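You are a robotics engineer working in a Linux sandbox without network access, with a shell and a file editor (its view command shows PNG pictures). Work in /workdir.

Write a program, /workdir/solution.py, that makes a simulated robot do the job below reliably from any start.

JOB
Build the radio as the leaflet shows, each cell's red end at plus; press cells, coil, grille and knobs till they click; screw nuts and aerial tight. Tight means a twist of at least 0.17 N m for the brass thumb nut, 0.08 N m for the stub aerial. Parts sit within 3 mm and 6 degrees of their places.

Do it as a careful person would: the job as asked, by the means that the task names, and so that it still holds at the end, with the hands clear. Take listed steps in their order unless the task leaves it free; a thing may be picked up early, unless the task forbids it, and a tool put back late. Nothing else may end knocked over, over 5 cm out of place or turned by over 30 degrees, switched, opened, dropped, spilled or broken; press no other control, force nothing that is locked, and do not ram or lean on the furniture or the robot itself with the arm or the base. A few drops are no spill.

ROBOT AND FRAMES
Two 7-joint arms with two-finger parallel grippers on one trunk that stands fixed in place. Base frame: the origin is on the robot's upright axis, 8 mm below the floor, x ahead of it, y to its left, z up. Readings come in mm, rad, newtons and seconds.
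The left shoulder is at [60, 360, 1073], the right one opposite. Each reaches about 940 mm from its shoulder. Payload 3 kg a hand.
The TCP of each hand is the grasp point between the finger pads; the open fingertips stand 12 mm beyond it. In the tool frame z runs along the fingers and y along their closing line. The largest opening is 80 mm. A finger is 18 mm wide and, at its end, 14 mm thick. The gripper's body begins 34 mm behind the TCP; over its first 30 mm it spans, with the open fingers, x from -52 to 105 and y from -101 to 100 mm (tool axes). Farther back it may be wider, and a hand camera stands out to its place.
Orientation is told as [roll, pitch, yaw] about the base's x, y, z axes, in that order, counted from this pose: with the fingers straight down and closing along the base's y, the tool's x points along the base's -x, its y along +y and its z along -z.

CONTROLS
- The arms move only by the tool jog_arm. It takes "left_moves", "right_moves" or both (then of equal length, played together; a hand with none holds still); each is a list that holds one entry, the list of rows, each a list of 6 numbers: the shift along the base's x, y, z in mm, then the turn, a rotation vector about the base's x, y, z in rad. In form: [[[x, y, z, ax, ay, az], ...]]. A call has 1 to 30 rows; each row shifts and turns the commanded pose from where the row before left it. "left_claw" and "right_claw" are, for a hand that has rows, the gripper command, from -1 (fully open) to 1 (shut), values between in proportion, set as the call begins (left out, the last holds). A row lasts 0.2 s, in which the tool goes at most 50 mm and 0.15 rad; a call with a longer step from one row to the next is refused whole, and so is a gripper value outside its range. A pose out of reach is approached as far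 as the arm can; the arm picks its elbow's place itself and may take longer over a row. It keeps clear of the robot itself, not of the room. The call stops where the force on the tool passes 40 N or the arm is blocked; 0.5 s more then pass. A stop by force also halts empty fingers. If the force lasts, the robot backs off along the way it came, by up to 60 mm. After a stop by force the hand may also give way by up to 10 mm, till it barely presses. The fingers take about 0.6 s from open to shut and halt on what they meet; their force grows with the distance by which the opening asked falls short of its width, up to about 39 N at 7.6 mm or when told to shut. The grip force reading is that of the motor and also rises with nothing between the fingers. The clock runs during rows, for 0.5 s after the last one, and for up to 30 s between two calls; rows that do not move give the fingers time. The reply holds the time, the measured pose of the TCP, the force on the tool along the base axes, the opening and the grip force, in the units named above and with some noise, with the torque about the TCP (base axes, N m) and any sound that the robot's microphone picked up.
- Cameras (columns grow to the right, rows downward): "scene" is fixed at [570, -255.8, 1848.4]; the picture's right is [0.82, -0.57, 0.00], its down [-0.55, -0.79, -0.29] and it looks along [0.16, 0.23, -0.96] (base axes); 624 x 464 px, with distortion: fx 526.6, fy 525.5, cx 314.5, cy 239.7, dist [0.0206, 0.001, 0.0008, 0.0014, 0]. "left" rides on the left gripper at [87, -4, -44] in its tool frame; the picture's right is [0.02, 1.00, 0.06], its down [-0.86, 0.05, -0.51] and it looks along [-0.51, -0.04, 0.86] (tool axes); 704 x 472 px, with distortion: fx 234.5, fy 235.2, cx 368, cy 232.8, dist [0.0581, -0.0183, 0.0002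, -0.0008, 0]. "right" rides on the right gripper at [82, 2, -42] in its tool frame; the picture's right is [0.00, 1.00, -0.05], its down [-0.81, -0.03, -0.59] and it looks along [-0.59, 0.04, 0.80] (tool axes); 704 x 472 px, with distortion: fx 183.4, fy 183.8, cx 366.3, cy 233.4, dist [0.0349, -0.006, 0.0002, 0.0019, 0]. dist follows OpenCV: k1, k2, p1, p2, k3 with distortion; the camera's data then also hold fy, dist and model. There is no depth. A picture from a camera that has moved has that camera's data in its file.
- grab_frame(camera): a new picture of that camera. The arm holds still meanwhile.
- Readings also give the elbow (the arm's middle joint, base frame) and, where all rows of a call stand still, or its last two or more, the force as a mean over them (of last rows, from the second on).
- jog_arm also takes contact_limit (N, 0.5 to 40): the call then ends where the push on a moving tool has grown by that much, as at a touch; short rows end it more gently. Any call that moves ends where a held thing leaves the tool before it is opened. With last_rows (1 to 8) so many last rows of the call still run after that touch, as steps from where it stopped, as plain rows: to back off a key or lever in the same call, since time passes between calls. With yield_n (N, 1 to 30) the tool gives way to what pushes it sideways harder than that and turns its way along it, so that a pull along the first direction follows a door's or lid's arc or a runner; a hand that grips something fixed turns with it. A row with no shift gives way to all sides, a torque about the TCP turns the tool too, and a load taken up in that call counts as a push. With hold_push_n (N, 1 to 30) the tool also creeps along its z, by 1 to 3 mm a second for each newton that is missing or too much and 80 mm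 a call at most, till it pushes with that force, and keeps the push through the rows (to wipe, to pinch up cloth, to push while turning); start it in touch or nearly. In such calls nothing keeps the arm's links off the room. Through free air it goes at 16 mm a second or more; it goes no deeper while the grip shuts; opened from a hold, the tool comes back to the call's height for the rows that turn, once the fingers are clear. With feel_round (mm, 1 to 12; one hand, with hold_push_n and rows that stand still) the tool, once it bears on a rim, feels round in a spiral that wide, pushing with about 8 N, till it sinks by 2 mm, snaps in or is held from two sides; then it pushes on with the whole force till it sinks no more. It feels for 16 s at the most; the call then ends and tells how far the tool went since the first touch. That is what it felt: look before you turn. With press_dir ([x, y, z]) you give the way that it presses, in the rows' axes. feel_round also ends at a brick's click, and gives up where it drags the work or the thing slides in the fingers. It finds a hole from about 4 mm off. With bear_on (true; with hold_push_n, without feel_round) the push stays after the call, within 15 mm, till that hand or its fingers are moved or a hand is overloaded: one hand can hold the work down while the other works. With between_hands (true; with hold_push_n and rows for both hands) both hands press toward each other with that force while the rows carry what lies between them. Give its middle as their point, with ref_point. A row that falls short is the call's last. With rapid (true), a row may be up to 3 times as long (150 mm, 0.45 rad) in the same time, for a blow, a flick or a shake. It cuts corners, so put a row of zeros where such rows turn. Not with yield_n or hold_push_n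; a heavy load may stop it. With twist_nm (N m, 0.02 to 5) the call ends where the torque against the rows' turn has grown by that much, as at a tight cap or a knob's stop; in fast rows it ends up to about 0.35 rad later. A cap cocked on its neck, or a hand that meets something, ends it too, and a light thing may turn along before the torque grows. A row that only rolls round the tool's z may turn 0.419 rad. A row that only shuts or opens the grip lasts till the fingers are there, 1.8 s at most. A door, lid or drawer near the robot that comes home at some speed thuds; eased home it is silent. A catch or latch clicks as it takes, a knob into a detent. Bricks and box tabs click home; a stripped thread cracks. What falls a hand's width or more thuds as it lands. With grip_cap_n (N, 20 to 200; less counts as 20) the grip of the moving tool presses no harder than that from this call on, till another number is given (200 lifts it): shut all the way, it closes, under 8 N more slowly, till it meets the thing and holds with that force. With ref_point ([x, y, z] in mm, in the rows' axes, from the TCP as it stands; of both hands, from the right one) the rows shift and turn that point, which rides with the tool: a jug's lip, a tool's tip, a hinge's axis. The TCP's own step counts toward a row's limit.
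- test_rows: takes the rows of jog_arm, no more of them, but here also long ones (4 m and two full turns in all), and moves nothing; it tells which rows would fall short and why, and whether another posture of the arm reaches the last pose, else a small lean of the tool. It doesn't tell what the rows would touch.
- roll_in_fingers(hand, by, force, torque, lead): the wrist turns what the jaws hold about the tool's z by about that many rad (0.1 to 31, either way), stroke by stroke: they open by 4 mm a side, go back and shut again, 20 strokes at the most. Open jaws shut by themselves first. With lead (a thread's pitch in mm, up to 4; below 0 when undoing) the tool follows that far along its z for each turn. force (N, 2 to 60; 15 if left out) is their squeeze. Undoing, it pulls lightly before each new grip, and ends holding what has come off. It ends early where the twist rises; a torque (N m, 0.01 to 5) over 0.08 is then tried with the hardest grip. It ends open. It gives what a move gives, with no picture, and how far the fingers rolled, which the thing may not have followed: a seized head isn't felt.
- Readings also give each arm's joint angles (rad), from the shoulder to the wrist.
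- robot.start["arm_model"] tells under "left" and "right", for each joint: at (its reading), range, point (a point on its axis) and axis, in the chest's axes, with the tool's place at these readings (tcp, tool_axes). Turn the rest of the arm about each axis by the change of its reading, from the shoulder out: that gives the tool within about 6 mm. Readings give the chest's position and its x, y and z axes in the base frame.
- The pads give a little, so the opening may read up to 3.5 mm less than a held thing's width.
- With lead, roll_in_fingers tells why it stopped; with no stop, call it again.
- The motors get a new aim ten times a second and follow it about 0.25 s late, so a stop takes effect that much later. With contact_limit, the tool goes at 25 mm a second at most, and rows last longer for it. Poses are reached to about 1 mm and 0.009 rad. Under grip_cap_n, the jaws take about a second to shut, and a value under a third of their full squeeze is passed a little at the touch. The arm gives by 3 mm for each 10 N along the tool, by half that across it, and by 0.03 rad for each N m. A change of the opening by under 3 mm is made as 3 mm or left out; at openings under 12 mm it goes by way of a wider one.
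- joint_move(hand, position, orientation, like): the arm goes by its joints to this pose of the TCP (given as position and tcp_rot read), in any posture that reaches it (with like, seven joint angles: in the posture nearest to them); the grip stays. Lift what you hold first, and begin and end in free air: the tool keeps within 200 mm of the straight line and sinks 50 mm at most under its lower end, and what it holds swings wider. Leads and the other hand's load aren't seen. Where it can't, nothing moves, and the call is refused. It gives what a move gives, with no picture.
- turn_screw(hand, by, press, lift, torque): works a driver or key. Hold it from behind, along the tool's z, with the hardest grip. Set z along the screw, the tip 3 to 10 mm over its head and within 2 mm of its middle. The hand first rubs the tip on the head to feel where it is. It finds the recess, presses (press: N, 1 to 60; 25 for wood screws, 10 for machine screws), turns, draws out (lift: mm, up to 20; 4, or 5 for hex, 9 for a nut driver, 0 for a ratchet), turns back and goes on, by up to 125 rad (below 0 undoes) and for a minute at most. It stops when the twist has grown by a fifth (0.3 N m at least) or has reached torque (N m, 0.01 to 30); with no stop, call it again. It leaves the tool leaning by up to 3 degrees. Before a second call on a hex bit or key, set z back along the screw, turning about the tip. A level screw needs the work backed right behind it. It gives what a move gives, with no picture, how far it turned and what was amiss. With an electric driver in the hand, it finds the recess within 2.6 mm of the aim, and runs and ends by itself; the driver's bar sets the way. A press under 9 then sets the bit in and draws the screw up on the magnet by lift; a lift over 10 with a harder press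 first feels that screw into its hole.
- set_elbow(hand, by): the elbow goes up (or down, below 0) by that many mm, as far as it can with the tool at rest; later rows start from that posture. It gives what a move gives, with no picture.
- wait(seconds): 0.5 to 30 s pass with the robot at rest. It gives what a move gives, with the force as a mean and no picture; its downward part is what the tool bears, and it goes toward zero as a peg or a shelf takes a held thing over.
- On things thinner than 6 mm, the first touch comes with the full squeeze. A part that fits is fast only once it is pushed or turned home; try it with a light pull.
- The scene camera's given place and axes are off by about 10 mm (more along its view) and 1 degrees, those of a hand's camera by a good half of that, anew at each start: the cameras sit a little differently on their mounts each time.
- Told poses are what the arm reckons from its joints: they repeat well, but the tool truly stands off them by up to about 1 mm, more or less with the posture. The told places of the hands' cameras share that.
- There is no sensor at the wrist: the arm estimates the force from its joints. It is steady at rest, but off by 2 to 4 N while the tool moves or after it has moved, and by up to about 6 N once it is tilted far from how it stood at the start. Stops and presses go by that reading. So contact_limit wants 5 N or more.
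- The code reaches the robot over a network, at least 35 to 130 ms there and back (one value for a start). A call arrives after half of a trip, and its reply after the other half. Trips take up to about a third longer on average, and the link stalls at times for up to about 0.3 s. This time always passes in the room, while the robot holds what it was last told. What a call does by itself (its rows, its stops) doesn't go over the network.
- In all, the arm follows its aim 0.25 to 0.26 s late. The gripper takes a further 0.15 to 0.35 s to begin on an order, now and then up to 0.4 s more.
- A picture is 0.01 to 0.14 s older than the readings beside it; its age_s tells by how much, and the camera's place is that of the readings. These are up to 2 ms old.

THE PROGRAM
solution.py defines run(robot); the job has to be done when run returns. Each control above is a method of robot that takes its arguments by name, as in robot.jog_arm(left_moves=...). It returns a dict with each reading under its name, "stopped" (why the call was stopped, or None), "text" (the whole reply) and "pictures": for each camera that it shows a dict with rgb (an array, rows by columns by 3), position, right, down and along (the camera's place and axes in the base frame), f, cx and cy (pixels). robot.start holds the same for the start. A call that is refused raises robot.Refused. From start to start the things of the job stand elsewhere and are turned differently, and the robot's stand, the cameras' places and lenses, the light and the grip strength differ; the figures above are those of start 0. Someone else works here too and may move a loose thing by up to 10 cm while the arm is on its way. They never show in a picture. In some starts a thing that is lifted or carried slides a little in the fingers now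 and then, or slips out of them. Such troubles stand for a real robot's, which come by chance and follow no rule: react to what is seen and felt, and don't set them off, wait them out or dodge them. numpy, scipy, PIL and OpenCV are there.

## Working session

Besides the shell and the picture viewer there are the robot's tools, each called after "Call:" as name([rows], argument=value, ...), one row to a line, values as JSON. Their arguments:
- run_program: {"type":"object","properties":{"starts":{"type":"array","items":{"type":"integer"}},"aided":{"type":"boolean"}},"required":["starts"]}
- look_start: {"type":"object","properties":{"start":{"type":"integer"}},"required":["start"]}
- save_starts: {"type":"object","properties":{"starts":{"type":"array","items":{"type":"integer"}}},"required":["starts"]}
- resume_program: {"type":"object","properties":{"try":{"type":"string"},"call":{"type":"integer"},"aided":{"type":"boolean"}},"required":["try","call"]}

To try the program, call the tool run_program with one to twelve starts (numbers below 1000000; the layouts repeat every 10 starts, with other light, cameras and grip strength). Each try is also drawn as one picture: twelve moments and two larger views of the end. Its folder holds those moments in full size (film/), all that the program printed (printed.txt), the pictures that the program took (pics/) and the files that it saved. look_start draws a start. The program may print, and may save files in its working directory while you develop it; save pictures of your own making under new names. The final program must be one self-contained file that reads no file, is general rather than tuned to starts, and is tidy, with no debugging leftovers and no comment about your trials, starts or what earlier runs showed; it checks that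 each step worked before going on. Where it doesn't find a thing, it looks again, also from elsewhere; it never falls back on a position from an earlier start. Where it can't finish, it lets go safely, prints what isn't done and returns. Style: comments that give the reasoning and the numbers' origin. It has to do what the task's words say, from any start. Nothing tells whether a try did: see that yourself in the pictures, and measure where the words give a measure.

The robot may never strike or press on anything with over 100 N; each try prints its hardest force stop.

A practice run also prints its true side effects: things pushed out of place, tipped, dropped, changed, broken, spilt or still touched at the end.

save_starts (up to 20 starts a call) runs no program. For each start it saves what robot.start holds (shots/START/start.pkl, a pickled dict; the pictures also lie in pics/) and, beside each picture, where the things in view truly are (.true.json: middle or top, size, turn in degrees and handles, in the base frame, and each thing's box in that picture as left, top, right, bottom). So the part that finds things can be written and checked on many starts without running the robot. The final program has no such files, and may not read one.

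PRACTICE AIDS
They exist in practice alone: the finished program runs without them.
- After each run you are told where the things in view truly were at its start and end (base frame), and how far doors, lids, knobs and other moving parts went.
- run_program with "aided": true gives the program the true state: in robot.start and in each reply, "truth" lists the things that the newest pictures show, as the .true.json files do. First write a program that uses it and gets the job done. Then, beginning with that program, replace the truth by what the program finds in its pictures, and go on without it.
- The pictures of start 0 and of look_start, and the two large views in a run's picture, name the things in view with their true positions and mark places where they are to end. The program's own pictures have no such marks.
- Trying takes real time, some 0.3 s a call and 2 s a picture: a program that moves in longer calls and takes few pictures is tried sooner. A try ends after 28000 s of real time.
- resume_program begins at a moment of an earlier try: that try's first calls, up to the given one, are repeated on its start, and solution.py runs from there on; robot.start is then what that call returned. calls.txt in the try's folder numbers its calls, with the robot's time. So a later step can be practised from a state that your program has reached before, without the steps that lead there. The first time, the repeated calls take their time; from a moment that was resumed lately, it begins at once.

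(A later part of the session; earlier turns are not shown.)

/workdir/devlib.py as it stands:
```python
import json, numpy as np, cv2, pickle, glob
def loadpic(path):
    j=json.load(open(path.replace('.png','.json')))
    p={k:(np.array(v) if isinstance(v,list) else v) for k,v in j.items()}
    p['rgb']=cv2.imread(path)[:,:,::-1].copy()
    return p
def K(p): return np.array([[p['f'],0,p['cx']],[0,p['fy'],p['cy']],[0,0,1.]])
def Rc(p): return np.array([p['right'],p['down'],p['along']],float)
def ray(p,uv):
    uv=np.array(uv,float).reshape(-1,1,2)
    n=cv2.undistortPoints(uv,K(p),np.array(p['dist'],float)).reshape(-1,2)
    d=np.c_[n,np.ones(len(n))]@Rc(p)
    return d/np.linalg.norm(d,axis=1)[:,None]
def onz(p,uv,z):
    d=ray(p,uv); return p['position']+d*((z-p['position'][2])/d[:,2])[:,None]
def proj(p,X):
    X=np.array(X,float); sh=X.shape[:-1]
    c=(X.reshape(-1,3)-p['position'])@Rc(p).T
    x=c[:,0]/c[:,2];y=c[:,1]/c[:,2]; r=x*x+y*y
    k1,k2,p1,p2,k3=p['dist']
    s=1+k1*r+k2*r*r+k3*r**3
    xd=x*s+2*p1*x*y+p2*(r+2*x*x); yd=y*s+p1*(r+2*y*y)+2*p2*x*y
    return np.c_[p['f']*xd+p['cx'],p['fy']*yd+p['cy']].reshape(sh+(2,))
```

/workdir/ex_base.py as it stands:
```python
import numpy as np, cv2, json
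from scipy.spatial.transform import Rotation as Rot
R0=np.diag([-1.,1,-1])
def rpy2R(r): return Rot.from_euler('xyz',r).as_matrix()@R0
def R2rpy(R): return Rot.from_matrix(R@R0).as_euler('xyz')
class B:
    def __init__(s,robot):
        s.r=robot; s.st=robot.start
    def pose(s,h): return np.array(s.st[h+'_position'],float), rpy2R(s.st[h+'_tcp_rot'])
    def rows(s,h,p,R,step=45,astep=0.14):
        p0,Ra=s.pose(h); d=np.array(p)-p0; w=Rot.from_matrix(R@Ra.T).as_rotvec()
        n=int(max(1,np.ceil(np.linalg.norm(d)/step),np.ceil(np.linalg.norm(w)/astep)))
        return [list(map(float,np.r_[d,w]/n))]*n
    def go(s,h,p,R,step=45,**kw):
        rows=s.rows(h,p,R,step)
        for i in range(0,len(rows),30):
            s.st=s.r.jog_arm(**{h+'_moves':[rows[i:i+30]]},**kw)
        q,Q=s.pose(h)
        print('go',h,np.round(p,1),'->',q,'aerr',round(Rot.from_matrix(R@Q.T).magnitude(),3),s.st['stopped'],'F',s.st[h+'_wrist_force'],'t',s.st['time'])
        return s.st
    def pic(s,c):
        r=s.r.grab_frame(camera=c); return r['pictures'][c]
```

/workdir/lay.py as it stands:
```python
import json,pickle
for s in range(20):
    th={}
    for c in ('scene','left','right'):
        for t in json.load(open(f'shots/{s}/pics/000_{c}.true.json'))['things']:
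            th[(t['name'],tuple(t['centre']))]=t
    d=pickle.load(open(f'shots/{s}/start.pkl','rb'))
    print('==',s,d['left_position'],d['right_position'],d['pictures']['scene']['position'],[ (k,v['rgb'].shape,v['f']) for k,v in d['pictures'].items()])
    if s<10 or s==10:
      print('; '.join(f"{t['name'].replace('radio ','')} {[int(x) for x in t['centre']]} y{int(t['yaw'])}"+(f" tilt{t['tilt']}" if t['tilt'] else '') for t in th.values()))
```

Call:
run_program(starts=[10])

```text
start 10: the program ran to its end; ended at 17 s after 23 calls; force stops 0; side effects: none; picture: runs/003_start10/film.png
truly, at the start (base frame, mm): radio back shell middle [747.0, -40.0, 766.0], turned -104.0 degrees; red choke middle [652.0, -223.0, 751.0], turned 122.0 degrees; round radio speaker middle [793.0, 118.0, 752.0], turned -81.0 degrees; blue radio board middle [784.0, 282.0, 762.0], turned -101.0 degrees; green radio board middle [846.0, 207.0, 762.0], turned -83.0 degrees; radio front shell middle [901.0, -325.0, 759.0], turned -118.0 degrees; copper aerial coil middle [645.0, 253.0, 745.0], turned -68.0 degrees; purple laptop cell middle [600.0, 155.0, 746.0], turned -112.0 degrees; purple laptop cell middle [675.0, 170.0, 746.0], turned -102.0 degrees; brass thumb nut middle [629.0, -186.0, 745.0], turned -92.0 degrees; brass thumb nut middle [594.0, -290.0, 745.0], turned -104.0 degrees; black speaker grille middle [906.0, 108.0, 745.0], turned -114.0 degrees; red radio knob middle [736.0, 136.0, 746.0], turned -97.0 degrees; white radio knob middle [766.0, -273.0, 746.0], turned -51.0 degrees; stub aerial middle [658.0, -370.0, 772.0], turned -116.0 degrees
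truly, at the end (base frame, mm): radio back shell middle [747.0, -40.0, 766.0], turned -104.0 degrees; red choke middle [652.0, -223.0, 751.0], turned 122.0 degrees; round radio speaker middle [793.0, 118.0, 752.0], turned -81.0 degrees; blue radio board middle [784.0, 282.0, 762.0], turned -101.0 degrees; green radio board middle [846.0, 207.0, 762.0], turned -83.0 degrees; radio front shell middle [901.0, -325.0, 759.0], turned -118.0 degrees; purple laptop cell middle [600.0, 155.0, 746.0], turned -112.0 degrees; purple laptop cell middle [675.0, 170.0, 746.0], turned -102.0 degrees; brass thumb nut middle [629.0, -186.0, 745.0], turned -92.0 degrees; brass thumb nut middle [594.0, -290.0, 745.0], turned -104.0 degrees; black speaker grille middle [906.0, 108.0, 745.0], turned -114.0 degrees; red radio knob middle [736.0, 136.0, 746.0], turned -97.0 degrees; stub aerial middle [658.0, -370.0, 772.0], turned -116.0 degrees; leaflet middle [1092.0, 32.0, 870.0], turned -85.0 degrees; porcelain lamp holder middle [831.0, 492.0, 752.0], turned -66.0 degrees
79.9
right_grip_force: 0.1
right_joint angles: [0.197, -0.079, 0.089, 2.149, 0.009, 1.072, 0.281]
right_elbow: [115.0, -342.0, 1393.8]
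left joints allow a turn about the tool's z of: [4.014, -2.269]
chest position: [-0.2, 0.1, 1072.9]
chest axes: [[1.0, 0.0, 0.0002], [0.0, 1.0, 0.0], [-0.0002, 0.0, 1.0]]
dict_keys(['stopped', 'text', 'time', 'left_position', 'left_tcp_rot', 'left_wrist_force', 'left_ft_torque', 'left_opening', 'left_grip_force', 'left_joint angles', 'left_elbow', 'right_position', 'right_tcp_rot', 'right_wrist_force', 'right_ft_torque', 'right_opening', 'right_grip_force', 'right_joint angles', 'right_elbow', "left joints allow a turn about the tool's z of", 'chest position', 'chest axes', 'pictures']) dict_keys([])
go left [910  60 930] -> [910.4  61.2 929.1] aerr 0.004 None F [0.2, -0.8, 1.1] t 7.4
time: 7.4
left_position: [910.4, 61.2, 929.1]
left_tcp_rot: [-0.005, -0.601, -0.147]
left_wrist_force: [0.2, -0.8, 1.1]
left_ft_torque: [0.08, 0.07, 0.2]
left_opening: 79.9
left_grip_force: 0.0
left_joint angles: [0.394, 1.21, -0.105, 0.717, -0.052, 0.63, 0.271]
left_elbow: [363.0, 242.8, 1108.0]
right_position: [560.5, -211.2, 1075.7]
right_tcp_rot: [0.0, 0.0, 0.002]
right_wrist_force: [-0.5, 1.0, 0.0]
right_ft_torque: [0.11, -0.08, 0.16]
right_opening: 79.9
right_grip_force: 0.0
right_joint angles: [0.197, -0.079, 0.089, 2.149, 0.009, 1.072, 0.281]
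right_elbow: [115.0, -342.0, 1393.8]
left joints allow a turn about the tool's z of: [4.014, -1.92]
chest position: [-0.0, 0.1, 1072.9]
chest axes: [[1.0, -0.0001, 0.0], [0.0001, 1.0, 0.0], [0.0, 0.0, 1.0]]
dict_keys(['stopped', 'text', 'time', 'left_position', 'left_tcp_rot', 'left_wrist_force', 'left_ft_torque', 'left_opening', 'left_grip_force', 'left_joint angles', 'left_elbow', 'right_position', 'right_tcp_rot', 'right_wrist_force', 'right_ft_torque', 'right_opening', 'right_grip_force', 'right_joint angles', 'right_elbow', "left joints allow a turn about the tool's z of", 'chest position', 'chest axes', 'pictures']) dict_keys([])
go left [ 600  300 1000] -> [ 600.3  297.6 1000.6] aerr 0.003 None F [0.3, -1.8, 1.5] t 10.7
go right [ 960 -150 1040] -> [ 932.8 -154.2 1042.2] aerr 0.043 None F [-1.8, -0.1, -3.6] t 13.5
go right [ 920  -40 1040] -> [ 929.7 -136.6 1041.9] aerr 0.032 None F [0.8, -1.2, -1.9] t 14.3
go right [ 920 -140  930] -> [ 920.2 -138.9  930.1] aerr 0.008 None F [-0.5, -1.5, -2.5] t 15.8
go right [890 -20 930] -> [890.  -21.1 929.4] aerr 0.007 None F [-0.5, -1.0, -3.0] t 17.1
```

```bash
cd /workdir; ls runs/003_start10 runs/003_start10/pics; head -60 runs/003_start10/printed.txt | cut -c1-400; grep '^go' runs/003_start10/printed.txt; cat runs/003_start10/calls.txt | cut -c1-150
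```

```text
runs/003_start10:
calls.txt
film
film.png
pics
printed.txt
solution.py

runs/003_start10/pics:
000_left.json
000_left.png
000_right.json
000_right.png
000_scene.json
000_scene.png
008_left.json
008_left.png
010_left.json
010_left.png
013_left.json
013_left.png
015_left.json
015_left.png
019_right.json
019_right.png
021_right.json
021_right.png
024_right.json
024_right.png
026_right.json
026_right.png
(850, 360, 760) 0 every row is in reach
dict_keys(['stopped', 'text', 'every row is in reach', 'pictures'])
(900, 108, 760) 0 left hand would fall short: row 1 (row 1: the arm is stretched; short by 87.0 mm and 0.0 rad; no clear posture reaches the last pose from here)
dict_keys(['stopped', 'text', 'left hand would fall short', 'pictures'])
(906, 108, 750) -0.5 left hand would fall short: row 1 (row 1: the arm is stretched; short by 15.0 mm and 0.017 rad; no clear posture reaches the last pose from here)
dict_keys(['stopped', 'text', 'left hand would fall short', 'pictures'])
(906, 108, 750) -0.8 every row is in reach
dict_keys(['stopped', 'text', 'every row is in reach', 'pictures'])
(750, -160, 790) 0 left hand would fall short: row 1 (row 1: the arm is stretched; short by 72.0 mm and 0.0 rad; no clear posture reaches the last pose from here)
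dict_keys(['stopped', 'text', 'left hand would fall short', 'pictures'])
(900, 300, 760) 0 left hand would fall short: row 1 (row 1: the arm is stretched; short by 49.0 mm and 0.0 rad; no clear posture reaches the last pose from here)
dict_keys(['stopped', 'text', 'left hand would fall short', 'pictures'])
go left [ 960  190 1040] -> [ 944.   192.3 1039.6] aerr 0.019 None F [-0.3, -2.1, 2.2] t 3.1
time: 3.1
left_position: [944.0, 192.3, 1039.6]
left_tcp_rot: [-0.005, -0.581, -0.147]
left_wrist_force: [-0.3, -2.1, 2.2]
left_ft_torque: [0.27, -0.02, 0.44]
left_opening: 79.9
left_grip_force: 0.1
left_joint angles: [0.162, 1.131, 0.084, 0.571, -0.113, 0.86, 0.075]
left_elbow: [376.1, 302.2, 1132.8]
left hand out of reach, approached as far as the arm can: row 10 (row 10: the arm is stretched; short by 16.0 mm and 0.017 rad)
right_position: [560.5, -211.3, 1075.7]
right_tcp_rot: [0.0, 0.0, 0.002]
right_wrist_force: [0.1, 0.3, 0.6]
right_ft_torque: [0.1, 0.0, 0.17]
right_opening: 79.9
right_grip_force: 0.1
right_joint angles: [0.197, -0.079, 0.089, 2.149, 0.009, 1.07, 0.281]
right_elbow: [115.0, -342.0, 1393.8]
left joints allow a turn about the tool's z of: [3.84, -2.094]
chest position: [0.1, 0.1, 1072.9]
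chest axes: [[1.0, 0.0, -0.0001], [0.0, 1.0, 0.0], [0.0001, 0.0, 1.0]]
dict_keys(['stopped', 'text', 'time', 'left_position', 'left_tcp_rot', 'left_wrist_force', 'left_ft_torque', 'left_opening', 'left_grip_force', 'left_joint angles', 'left_elbow', 'left hand out of reach, approached as far as the arm can', 'right_position', 'right_tcp_rot', 'right_wrist_force', 'right_ft_torque', 'right_opening', 'right_grip_force', 'right_joint angles', 'right_elbow', "left joints
go left [ 940   60 1040] -> [ 942.7  180.6 1039.4] aerr 0.018 None F [0.6, -0.6, 1.2] t 4.0
time: 4.0
left_position: [942.7, 180.6, 1039.4]
left_tcp_rot: [-0.006, -0.583, -0.145]
left_wrist_force: [0.6, -0.6, 1.2]
left_ft_torque: [-0.05, 0.21, 0.18]
left_opening: 79.9
left_grip_force: 0.0
left_joint angles: [0.187, 1.196, 0.063, 0.454, -0.103, 0.911, 0.086]
left_elbow: [378.2, 294.0, 1112.1]
left hand out of reach, approached as far as the arm can: row 1 (row 1: the arm is stretched; short by 32.0 mm and 0.0 rad)
right_position: [560.5, -211.0, 1075.6]
right_tcp_rot: [0.0, 0.0, 0.002]
right_wrist_force: [0.0, 0.1, 0.7]
right_ft_torque: [0.13, -0.11, 0.23]
right_opening: 79.9
right_grip_force: 0.0
right_joint angles: [0.197, -0.079, 0.091, 2.149, 0.009, 1.072, 0.281]
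right_elbow: [115.0, -342.0, 1393.8]
left joints allow a turn about the tool's z of: [3.84, -2.094]
chest position: [0.1, 0.1, 1072.9]
chest axes: [[1.0, 0.0, -0.0001], [0.0, 1.0, 0.0], [0.0001, 0.0, 1.0]]
dict_keys(['stopped', 'text', 'time', 'left_position', 'left_tcp_rot', 'left_wrist_force', 'left_ft_torque', 'left_opening', 'left_grip_force', 'left_joint angles', 'left_elbow', 'left hand out of reach, approached as far as the arm can', 'right_position', 'right_tcp_rot', 'right_wrist_force', 'right_ft_torque', 'right_opening', 'right_grip_force', 'right_joint angles', 'right_elbow', "left joints
go left [920 190 930] -> [919.8 190.1 931.1] aerr 0.006 None F [0.3, 0.0, 1.4] t 5.4
time: 5.4
go left [ 960  190 1040] -> [ 944.   192.3 1039.6] aerr 0.019 None F [-0.3, -2.1, 2.2] t 3.1
go left [ 940   60 1040] -> [ 942.7  180.6 1039.4] aerr 0.018 None F [0.6, -0.6, 1.2] t 4.0
go left [920 190 930] -> [919.8 190.1 931.1] aerr 0.006 None F [0.3, 0.0, 1.4] t 5.4
go left [910  60 930] -> [910.4  61.2 929.1] aerr 0.004 None F [0.2, -0.8, 1.1] t 7.4
go left [ 600  300 1000] -> [ 600.3  297.6 1000.6] aerr 0.003 None F [0.3, -1.8, 1.5] t 10.7
go right [ 960 -150 1040] -> [ 932.8 -154.2 1042.2] aerr 0.043 None F [-1.8, -0.1, -3.6] t 13.5
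go right [ 920  -40 1040] -> [ 929.7 -136.6 1041.9] aerr 0.032 None F [0.8, -1.2, -1.9] t 14.3
go right [ 920 -140  930] -> [ 920.2 -138.9  930.1] aerr 0.008 None F [-0.5, -1.5, -2.5] t 15.8
go right [890 -20 930] -> [890.  -21.1 929.4] aerr 0.007 None F [-0.5, -1.0, -3.0] t 17.1
1 0.1 s test_rows
2 0.1 s test_rows
3 0.2 s test_rows
4 0.2 s test_rows
5 0.3 s test_rows
6 0.4 s test_rows
7 3.1 s jog_arm
8 3.2 s grab_frame
9 4.0 s jog_arm
10 4.0 s grab_frame
11 5.4 s jog_arm
12 5.5 s grab_frame
13 7.4 s jog_arm
14 7.4 s grab_frame
15 10.7 s jog_arm
16 13.5 s jog_arm
17 13.6 s grab_frame
18 14.3 s jog_arm
19 14.4 s grab_frame
20 15.8 s jog_arm
21 15.9 s grab_frame
22 17.1 s jog_arm
23 17.1 s grab_frame
```

```bash
cd /workdir; python3 -c "
import cv2,numpy as np
ims=[cv2.rotate(cv2.imread(f'runs/003_start10/pics/{s}.png'),cv2.ROTATE_180) for s in ('008_left','019_right','015_left','026_right')]
o=np.vstack([np.hstack(ims[:2]),np.hstack(ims[2:])])
cv2.imwrite('v/a.png',cv2.resize(o,None,fx=1.3,fy=1.3,interpolation=cv2.INTER_CUBIC))
"
```

```text
(no output)
```

View /workdir/v/a.png

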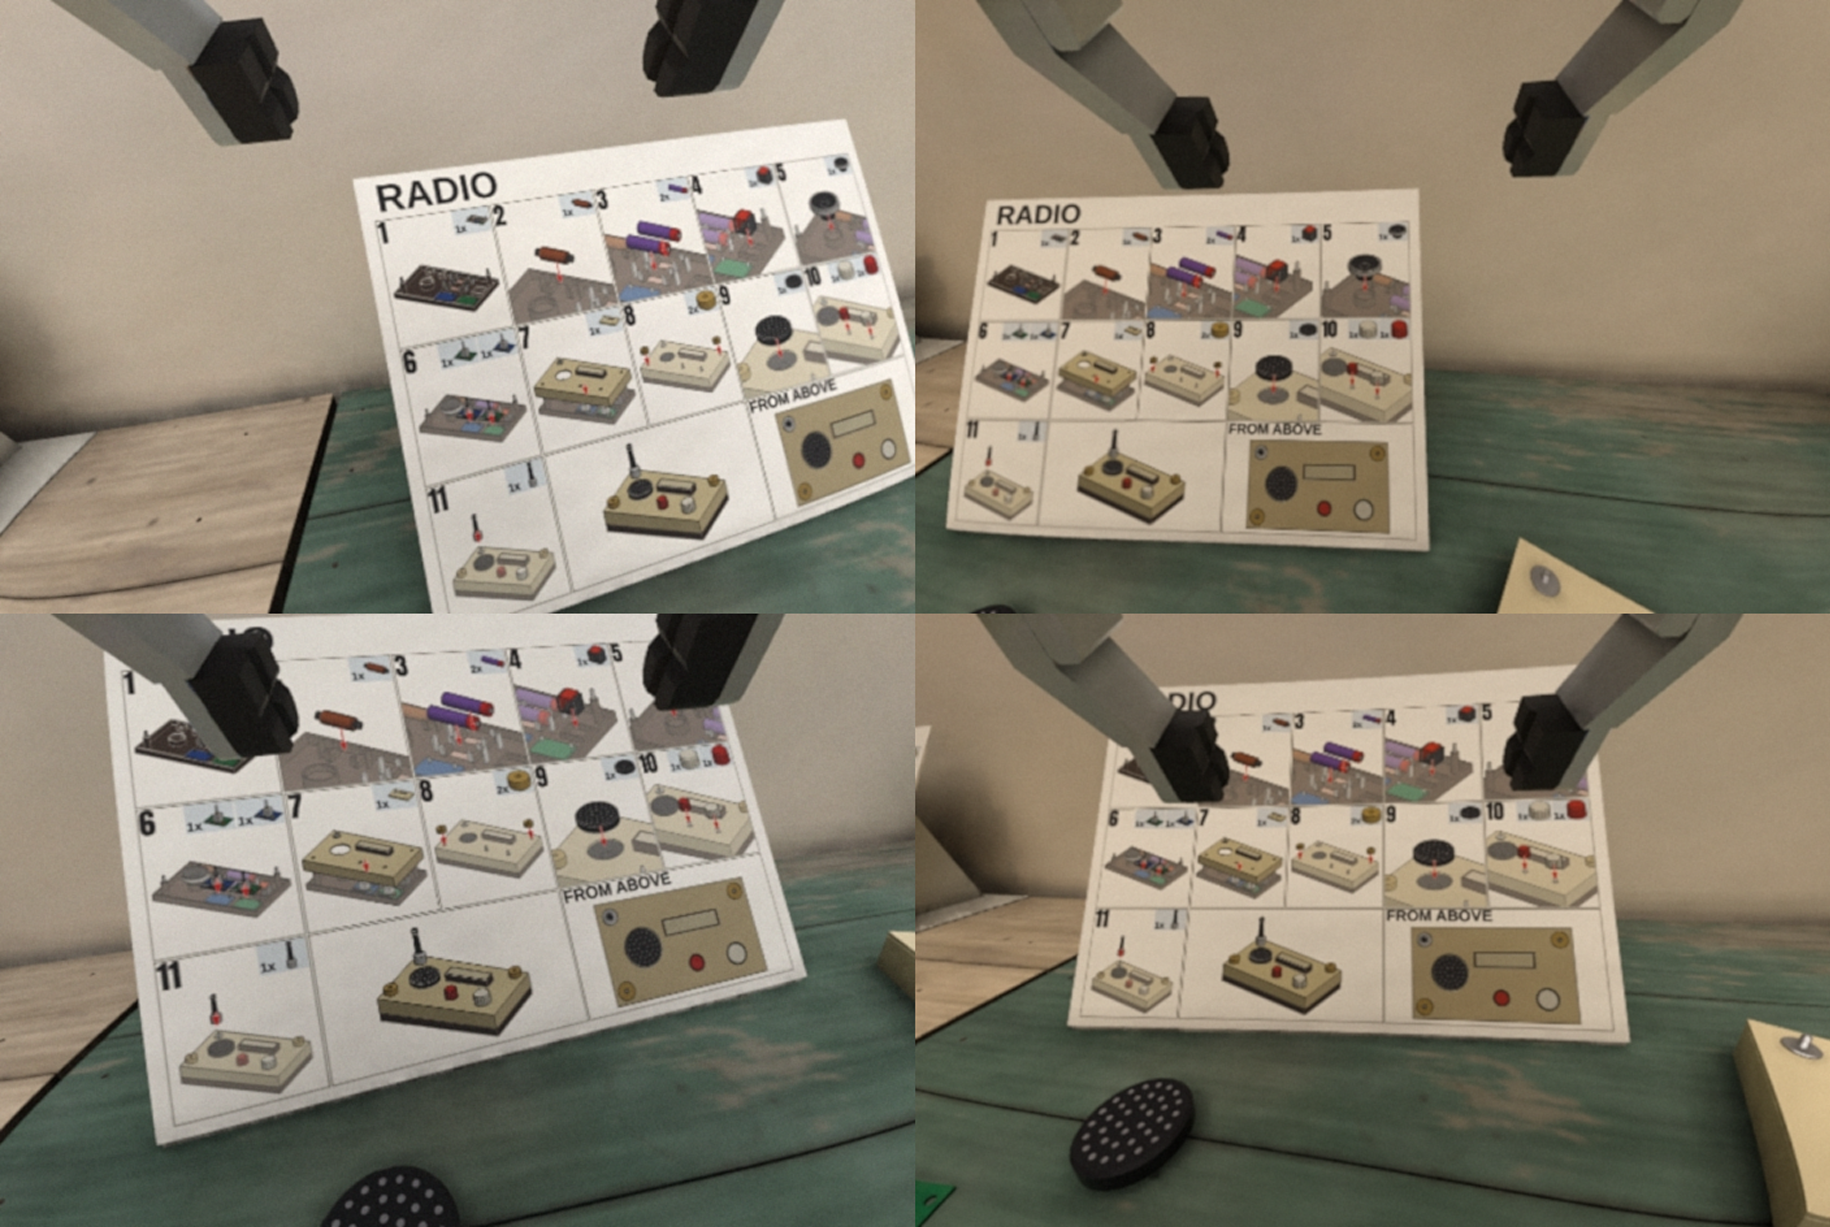

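```bash
cd /workdir
cat ex_base.py > solution.py; cat >> solution.py <<'E'
def look(b,h,target,dist,elev,az,rollcam=0):
    """camera at dist from target, looking along azimuth az, down by elev"""
    pic=b.r.start['pictures'][h]
    p0=np.array(b.r.start[h+'_position']);R0_=rpy2R(b.r.start[h+'_tcp_rot'])
    ct=R0_.T@(pic['position']-p0)
    pitch=(elev-np.radians(59+rollcam))
    R=rpy2R([0,pitch,az])
    d=np.array([np.cos(az)*np.cos(elev),np.sin(az)*np.cos(elev),-np.sin(elev)])
    cam=np.array(target)-dist*d
    p=cam-R@ct
    b.go(h,p,R); b.pic(h)
def run(robot):
    b=B(robot); D=np.radians
    S=(747,-40,745)
    look(b,'right',S,220,D(80),D(-14))
    look(b,'right',S,160,D(70),D(-14))
    look(b,'right',S,170,D(45),D(-14))
    look(b,'right',S,190,D(45),D(76))
    look(b,'right',S,160,D(70),D(76))
    look(b,'right',(650,-230,745),140,D(50),D(0))
    look(b,'right',(658,-370,770),150,D(35),D(0))
    look(b,'right',(766,-273,745),140,D(50),D(0))
    look(b,'right',(900,-325,770),190,D(45),D(-28))
    look(b,'right',(880,-325,770),220,D(65),D(-28))
    b.go('right',(550,-350,1000),rpy2R([0,0,0]))
    look(b,'left',(640,200,745),140,D(50),D(0))
    look(b,'left',(790,120,745),140,D(40),D(0))
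    look(b,'left',(784,282,750),140,D(40),D(0))
    look(b,'left',(784,282,750),140,D(70),D(0))
    look(b,'left',(846,207,750),140,D(40),D(0))
    look(b,'left',(906,108,745),140,D(30),D(-15))
E
```

```text
(no output)
```

Call:
run_program(starts=[10])

```text
start 10: the program ran to its end; ended at 34 s after 33 calls; force stops 0; side effects: none; picture: runs/004_start10/film.png
truly, at the start (base frame, mm): radio back shell middle [747.0, -40.0, 766.0], turned -104.0 degrees; red choke middle [652.0, -223.0, 751.0], turned 122.0 degrees; round radio speaker middle [793.0, 118.0, 752.0], turned -81.0 degrees; blue radio board middle [784.0, 282.0, 762.0], turned -101.0 degrees; green radio board middle [846.0, 207.0, 762.0], turned -83.0 degrees; radio front shell middle [901.0, -325.0, 759.0], turned -118.0 degrees; copper aerial coil middle [645.0, 253.0, 745.0], turned -68.0 degrees; purple laptop cell middle [600.0, 155.0, 746.0], turned -112.0 degrees; purple laptop cell middle [675.0, 170.0, 746.0], turned -102.0 degrees; brass thumb nut middle [629.0, -186.0, 745.0], turned -92.0 degrees; brass thumb nut middle [594.0, -290.0, 745.0], turned -104.0 degrees; black speaker grille middle [906.0, 108.0, 745.0], turned -114.0 degrees; red radio knob middle [736.0, 136.0, 746.0], turned -97.0 degrees; white radio knob middle [766.0, -273.0, 746.0], turned -51.0 degrees; stub aerial middle [658.0, -370.0, 772.0], turned -116.0 degrees
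truly, at the end (base frame, mm): radio back shell middle [747.0, -40.0, 766.0], turned -104.0 degrees; red choke middle [652.0, -223.0, 751.0], turned 122.0 degrees; round radio speaker middle [793.0, 118.0, 752.0], turned -81.0 degrees; blue radio board middle [784.0, 282.0, 762.0], turned -101.0 degrees; green radio board middle [846.0, 207.0, 762.0], turned -83.0 degrees; radio front shell middle [901.0, -325.0, 759.0], turned -118.0 degrees; copper aerial coil middle [645.0, 253.0, 745.0], turned -68.0 degrees; purple laptop cell middle [600.0, 155.0, 746.0], turned -112.0 degrees; purple laptop cell middle [675.0, 170.0, 746.0], turned -102.0 degrees; brass thumb nut middle [629.0, -186.0, 745.0], turned -92.0 degrees; brass thumb nut middle [594.0, -290.0, 745.0], turned -104.0 degrees; black speaker grille middle [906.0, 108.0, 745.0], turned -114.0 degrees; red radio knob middle [736.0, 136.0, 746.0], turned -97.0 degrees; white radio knob middle [766.0, -273.0, 746.0], turned -51.0 degrees; stub aerial middle [658.0, -370.0, 772.0], turned -116.0 degrees; leaflet middle [1092.0, 32.0, 870.0], turned -85.0 degrees
go right [771.4 -51.9 886.7] -> [748.3 -69.  906.8] aerr 0.05 None F [1.5, 0.4, -1.5] t 2.6
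go right [767.  -50.8 832.8] -> [766.4 -50.8 833.2] aerr 0.009 None F [-0.3, -0.8, -1.2] t 3.8
go right [722.2 -39.7 840.9] -> [722.8 -39.7 840.9] aerr 0.007 None F [-0.2, -0.7, -0.7] t 5.5
go right [743.2 -78.6 855.1] -> [743.2 -78.4 854.5] aerr 0.007 None F [0.0, 0.0, -1.4] t 8.5
go right [757.8 -20.  832.8] -> [758.6 -19.7 833.8] aerr 0.003 None F [0.5, 0.1, -1.6] t 10.7
go right [ 653.5 -235.7  819.7] -> [ 653.1 -235.8  819.1] aerr 0.01 None F [-0.8, -0.5, -1.9] t 14.2
go right [ 633.9 -375.7  848.8] -> [ 633.  -375.6  848.4] aerr 0.012 None F [0.0, -0.2, -3.1] t 15.6
go right [ 769.5 -278.7  819.7] -> [ 770.  -278.9  820.1] aerr 0.009 None F [-1.4, -0.7, -2.2] t 17.0
go right [ 863.5 -312.   880.1] -> [ 862.8 -311.6  880.6] aerr 0.006 None F [-1.0, -0.3, -1.4] t 18.6
go right [ 867.6 -324.8  913.7] -> [ 866.4 -320.9  901.9] aerr 0.117 None F [1.3, -1.3, -1.5] t 19.9
go right [ 550 -350 1000] -> [ 552.  -349.5 1000.6] aerr 0.002 None F [-0.5, -0.7, -1.3] t 23.3
go left [643.6 195.8 826.1] -> [643.4 195.5 825.9] aerr 0.006 None F [1.8, -0.6, 2.9] t 25.1
go left [779.4 115.8 825.4] -> [779.3 116.8 825.5] aerr 0.007 None F [-0.6, -0.2, 2.6] t 26.5
go left [773.4 277.8 830.4] -> [773.2 275.2 830.4] aerr 0.004 None F [-1.1, -0.2, 0.8] t 28.7
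go left [815.1 277.8 825. ] -> [815.7 280.2 825.2] aerr 0.004 None F [1.1, -1.2, 0.2] t 31.0
go left [835.4 202.8 830.4] -> [835.8 202.5 830.9] aerr 0.006 None F [-0.8, -1.5, 2.0] t 32.5
go left [881.4 110.3 822.4] -> [880.5 111.1 821.9] aerr 0.004 None F [-1.6, 0.2, -0.5] t 33.9
```

```bash
cd /workdir; ls runs/004_start10/pics/*.png | xargs -n1 basename | tr '\n' ' '; cat > mont.py <<'E'
import cv2,numpy as np,sys,glob
def mont(paths,cols=2,scale=1.3,rot=True,out='v/a.png',crop=None):
    ims=[]
    for p in paths:
        im=cv2.imread(p) if isinstance(p,str) else p
        if rot: im=cv2.rotate(im,cv2.ROTATE_180)
        if crop: im=im[crop[1]:crop[3],crop[0]:crop[2]]
        im=cv2.resize(im,None,fx=scale,fy=scale,interpolation=cv2.INTER_CUBIC)
        if isinstance(p,str): cv2.putText(im,p.split('/')[-1][:-4],(3,14),0,.5,(0,255,255),1)
        ims.append(im)
    H=max(i.shape[0] for i in ims);W=max(i.shape[1] for i in ims)
    ims=[cv2.copyMakeBorder(i,0,H-i.shape[0],0,W-i.shape[1],0) for i in ims]
    while len(ims)%cols: ims.append(np.zeros_like(ims[0]))
    cv2.imwrite(out,np.vstack([np.hstack(ims[i:i+cols]) for i in range(0,len(ims),cols)]))
E
python3 -c "
from mont import *
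P=sorted(glob.glob('runs/004_start10/pics/*.png'))[3:]
mont(P[1:5],2,1.7,crop=(80,80,640,400))
"
```

```text
000_left.png 000_right.png 000_scene.png 002_right.png 004_right.png 007_right.png 009_right.png 012_right.png 014_right.png 016_right.png 019_right.png 021_right.png 023_right.png 027_left.png 029_left.png 032_left.png 034_left.png 036_left.png 039_left.png 
```

View /workdir/v/a.png

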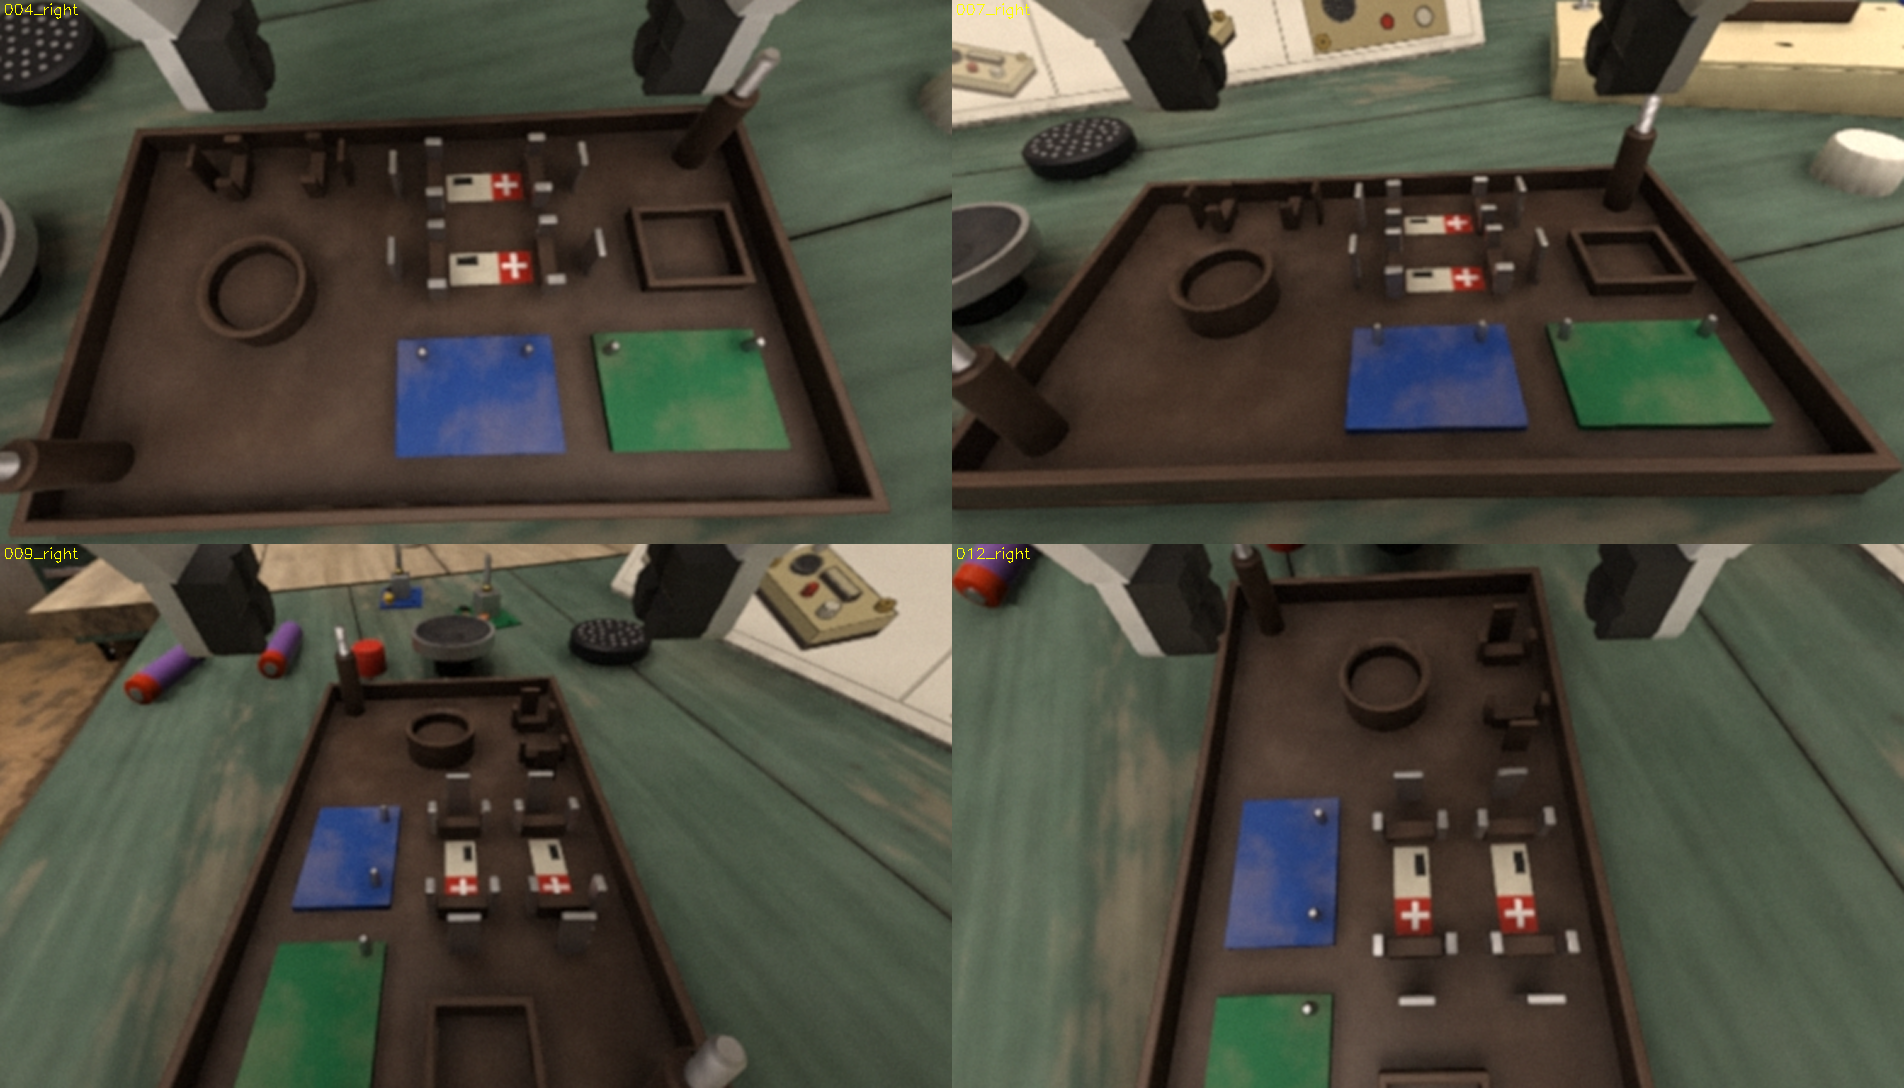

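```bash
cd /workdir; python3 -c "
from mont import *
P=sorted(glob.glob('runs/004_start10/pics/*.png'))[3:]
mont([P[5],P[6],P[8],P[9]],2,1.7,crop=(80,80,640,400))
mont(P[10:],3,2,crop=(180,120,500,340),out='v/b.png')
"
```

```text
(no output)
```

View /workdir/v/a.png

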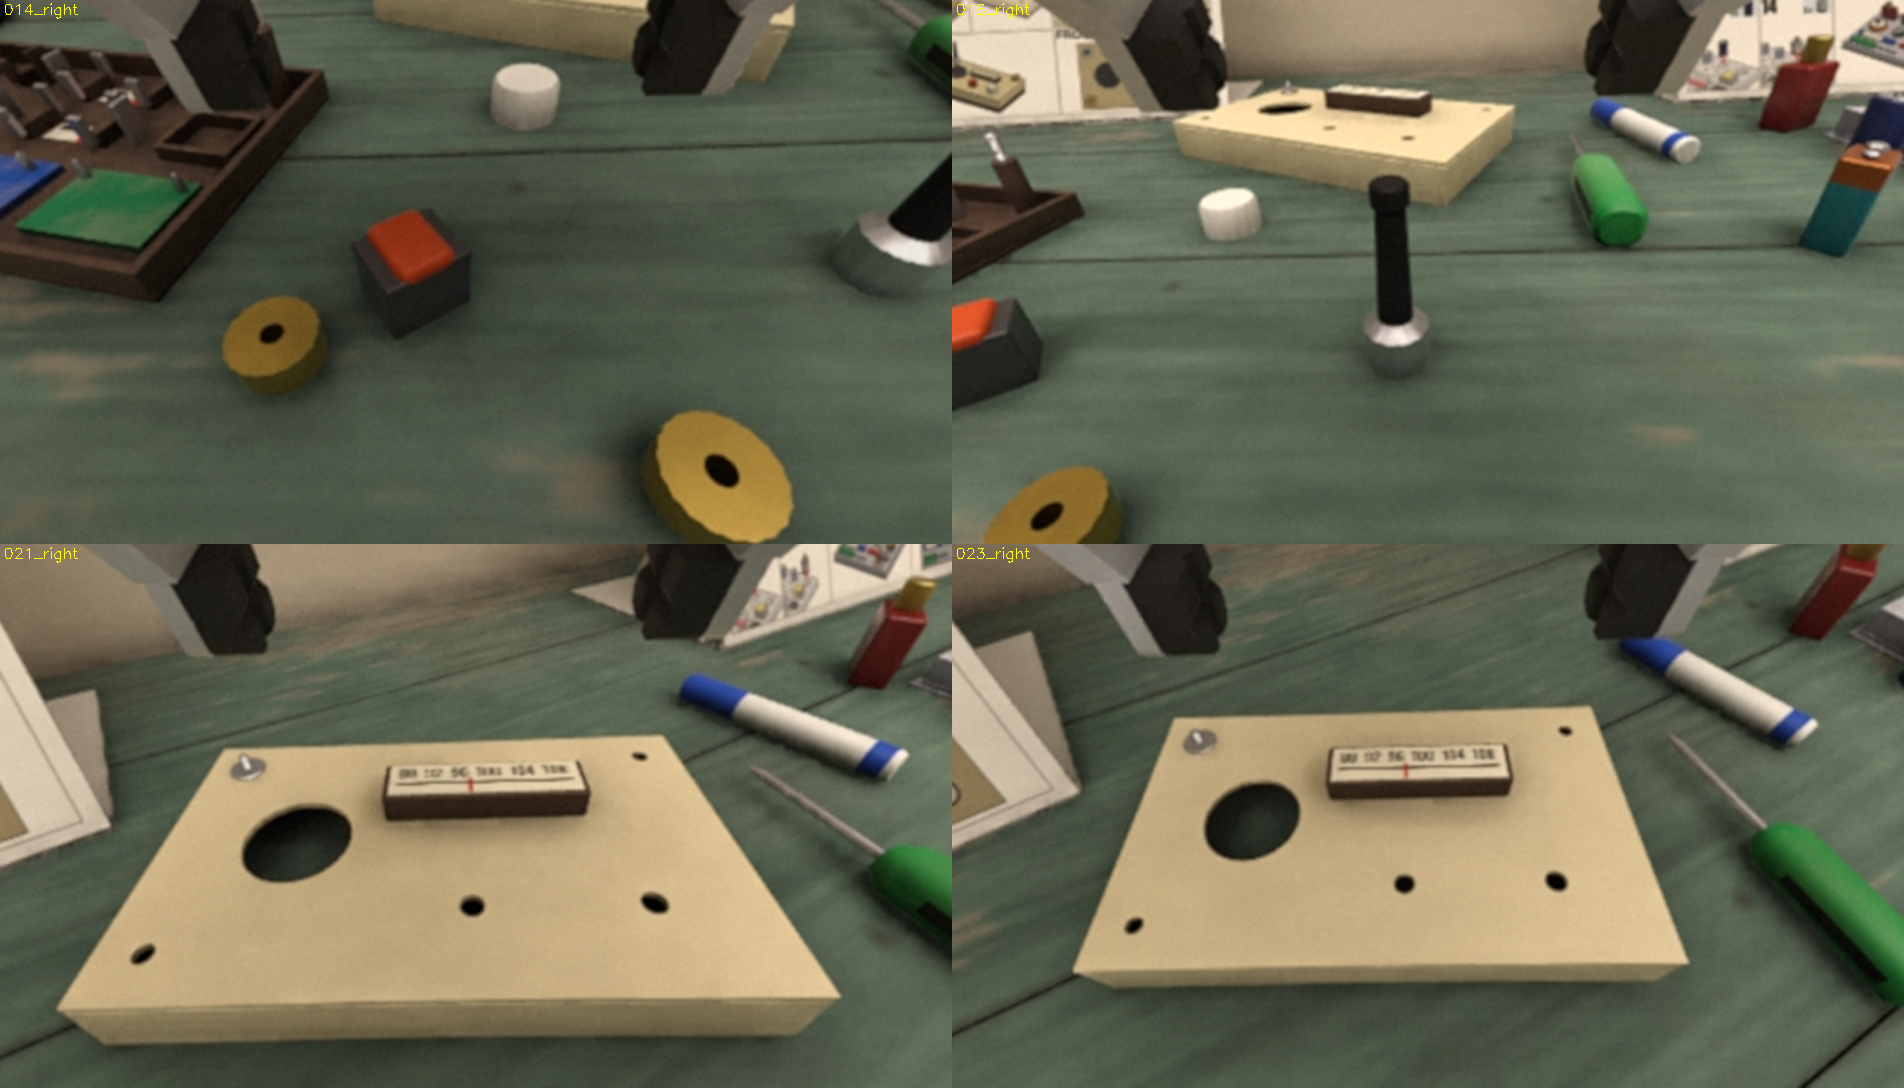

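View /workdir/v/b.png

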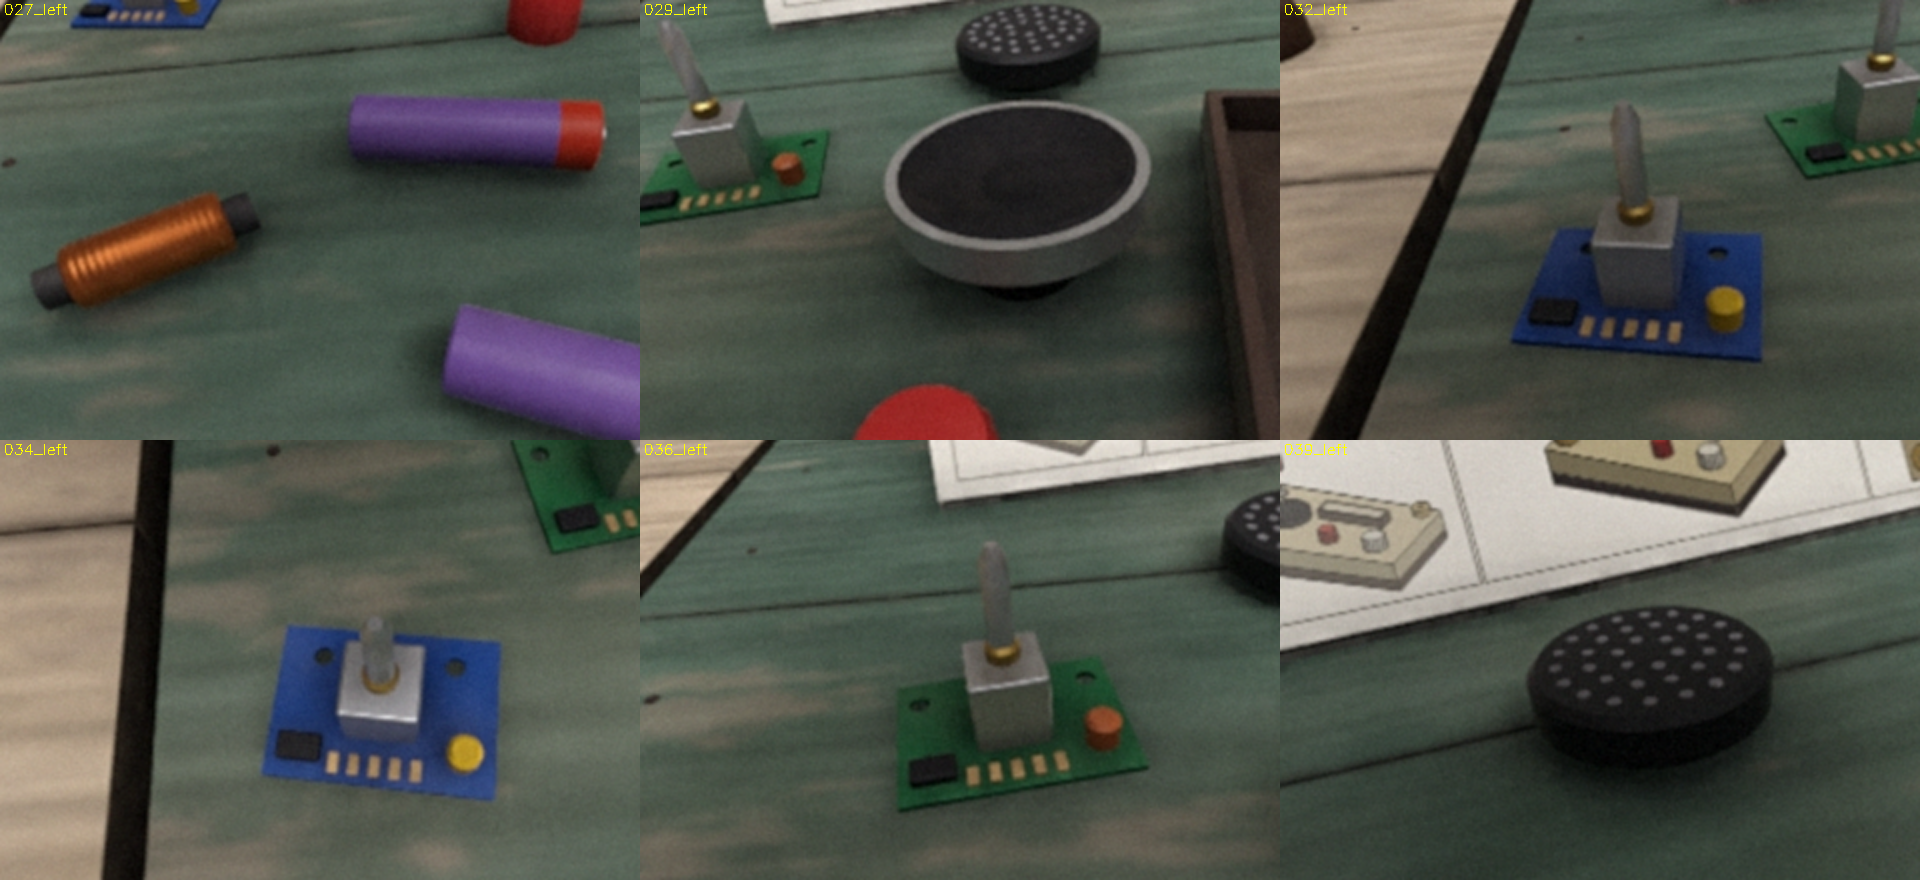

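```bash
cd /workdir; cat > lay2.py <<'E'
import json,pickle,glob,collections
def things(s):
    th={}
    for c in ('scene','left','right'):
        for t in json.load(open(f'shots/{s}/pics/000_{c}.true.json'))['things']:
            th[(t['name'],tuple(t['centre']))]=t
    return th
if __name__=='__main__':
  S=sorted(int(p.split('/')[1]) for p in glob.glob('shots/*'))
  keys=collections.Counter()
  for s in S:
    a=things(s);b=things(s%10)
    for t in a.values():
        keys[(t['name'],tuple(t['size']),t['tilt'],tuple(sorted(set(t)-{'box','name','centre','size','yaw','tilt','foot_top_z'})))]+=1
    if s>=10: print(s,[(k,t['yaw']) for k,t in a.items() if k not in b or b[k]['yaw']!=t['yaw']])
  for k,v in keys.items(): print(k,v)
E
python3 lay2.py
```

```text
10 []
11 [(('radio back shell', (792.0, 19.0, 761.0)), -107.0), (('red choke', (742.0, -219.0, 746.0)), 34.0), (('purple laptop cell', (669.0, 302.0, 741.0)), -88.0), (('porcelain lamp holder', (735.0, 548.0, 747.0)), -123.0)]
12 []
13 [(('blue radio board', (767.0, 340.0, 760.0)), -93.0), (('green radio board', (890.0, 302.0, 760.0)), -67.0), (('black speaker grille', (818.0, 184.0, 743.0)), -64.0), (('white radio knob', (671.0, 250.0, 744.0)), -95.0)]
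14 [(('teal block battery', (665.0, -560.0, 757.0)), -101.0)]
15 [(('radio back shell', (729.0, -69.0, 753.0)), -87.0), (('purple laptop cell', (670.0, 213.0, 734.0)), -83.0), (('black speaker grille', (890.0, 155.0, 733.0)), -93.0), (('teal block battery', (697.0, -521.0, 749.0)), -53.0)]
16 []
17 [(('porcelain lamp holder', (723.0, 529.0, 747.0)), -137.0)]
18 []
19 [(('teal block battery', (687.0, -515.0, 760.0)), -125.0)]
('radio back shell', (240.0, 140.0, 57.0), 0, ()) 20
('red choke', (28.0, 24.0, 27.0), 0, ()) 20
('round radio speaker', (56.0, 56.0, 29.0), 0, ()) 20
('blue radio board', (56.0, 40.0, 50.0), 0, ()) 20
('green radio board', (56.0, 40.0, 50.0), 0, ()) 20
('radio front shell', (240.0, 140.0, 44.0), 0, ()) 20
('copper aerial coil', (52.0, 15.0, 15.0), 0, ()) 20
('purple laptop cell', (65.0, 17.0, 17.0), 0, ()) 40
('brass thumb nut', (25.0, 25.0, 15.0), 0, ()) 40
('black speaker grille', (56.0, 56.0, 16.0), 0, ()) 20
('red radio knob', (24.0, 24.0, 18.0), 0, ()) 20
('white radio knob', (32.0, 32.0, 18.0), 0, ()) 20
('stub aerial', (23.0, 23.0, 70.0), 0, ()) 20
('porcelain lamp holder', (40.0, 40.0, 30.0), 0, ()) 7
('teal block battery', (26.0, 17.0, 48.0), 0, ()) 8
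('green screwdriver', (150.0, 24.0, 24.0), 0, ()) 3
```

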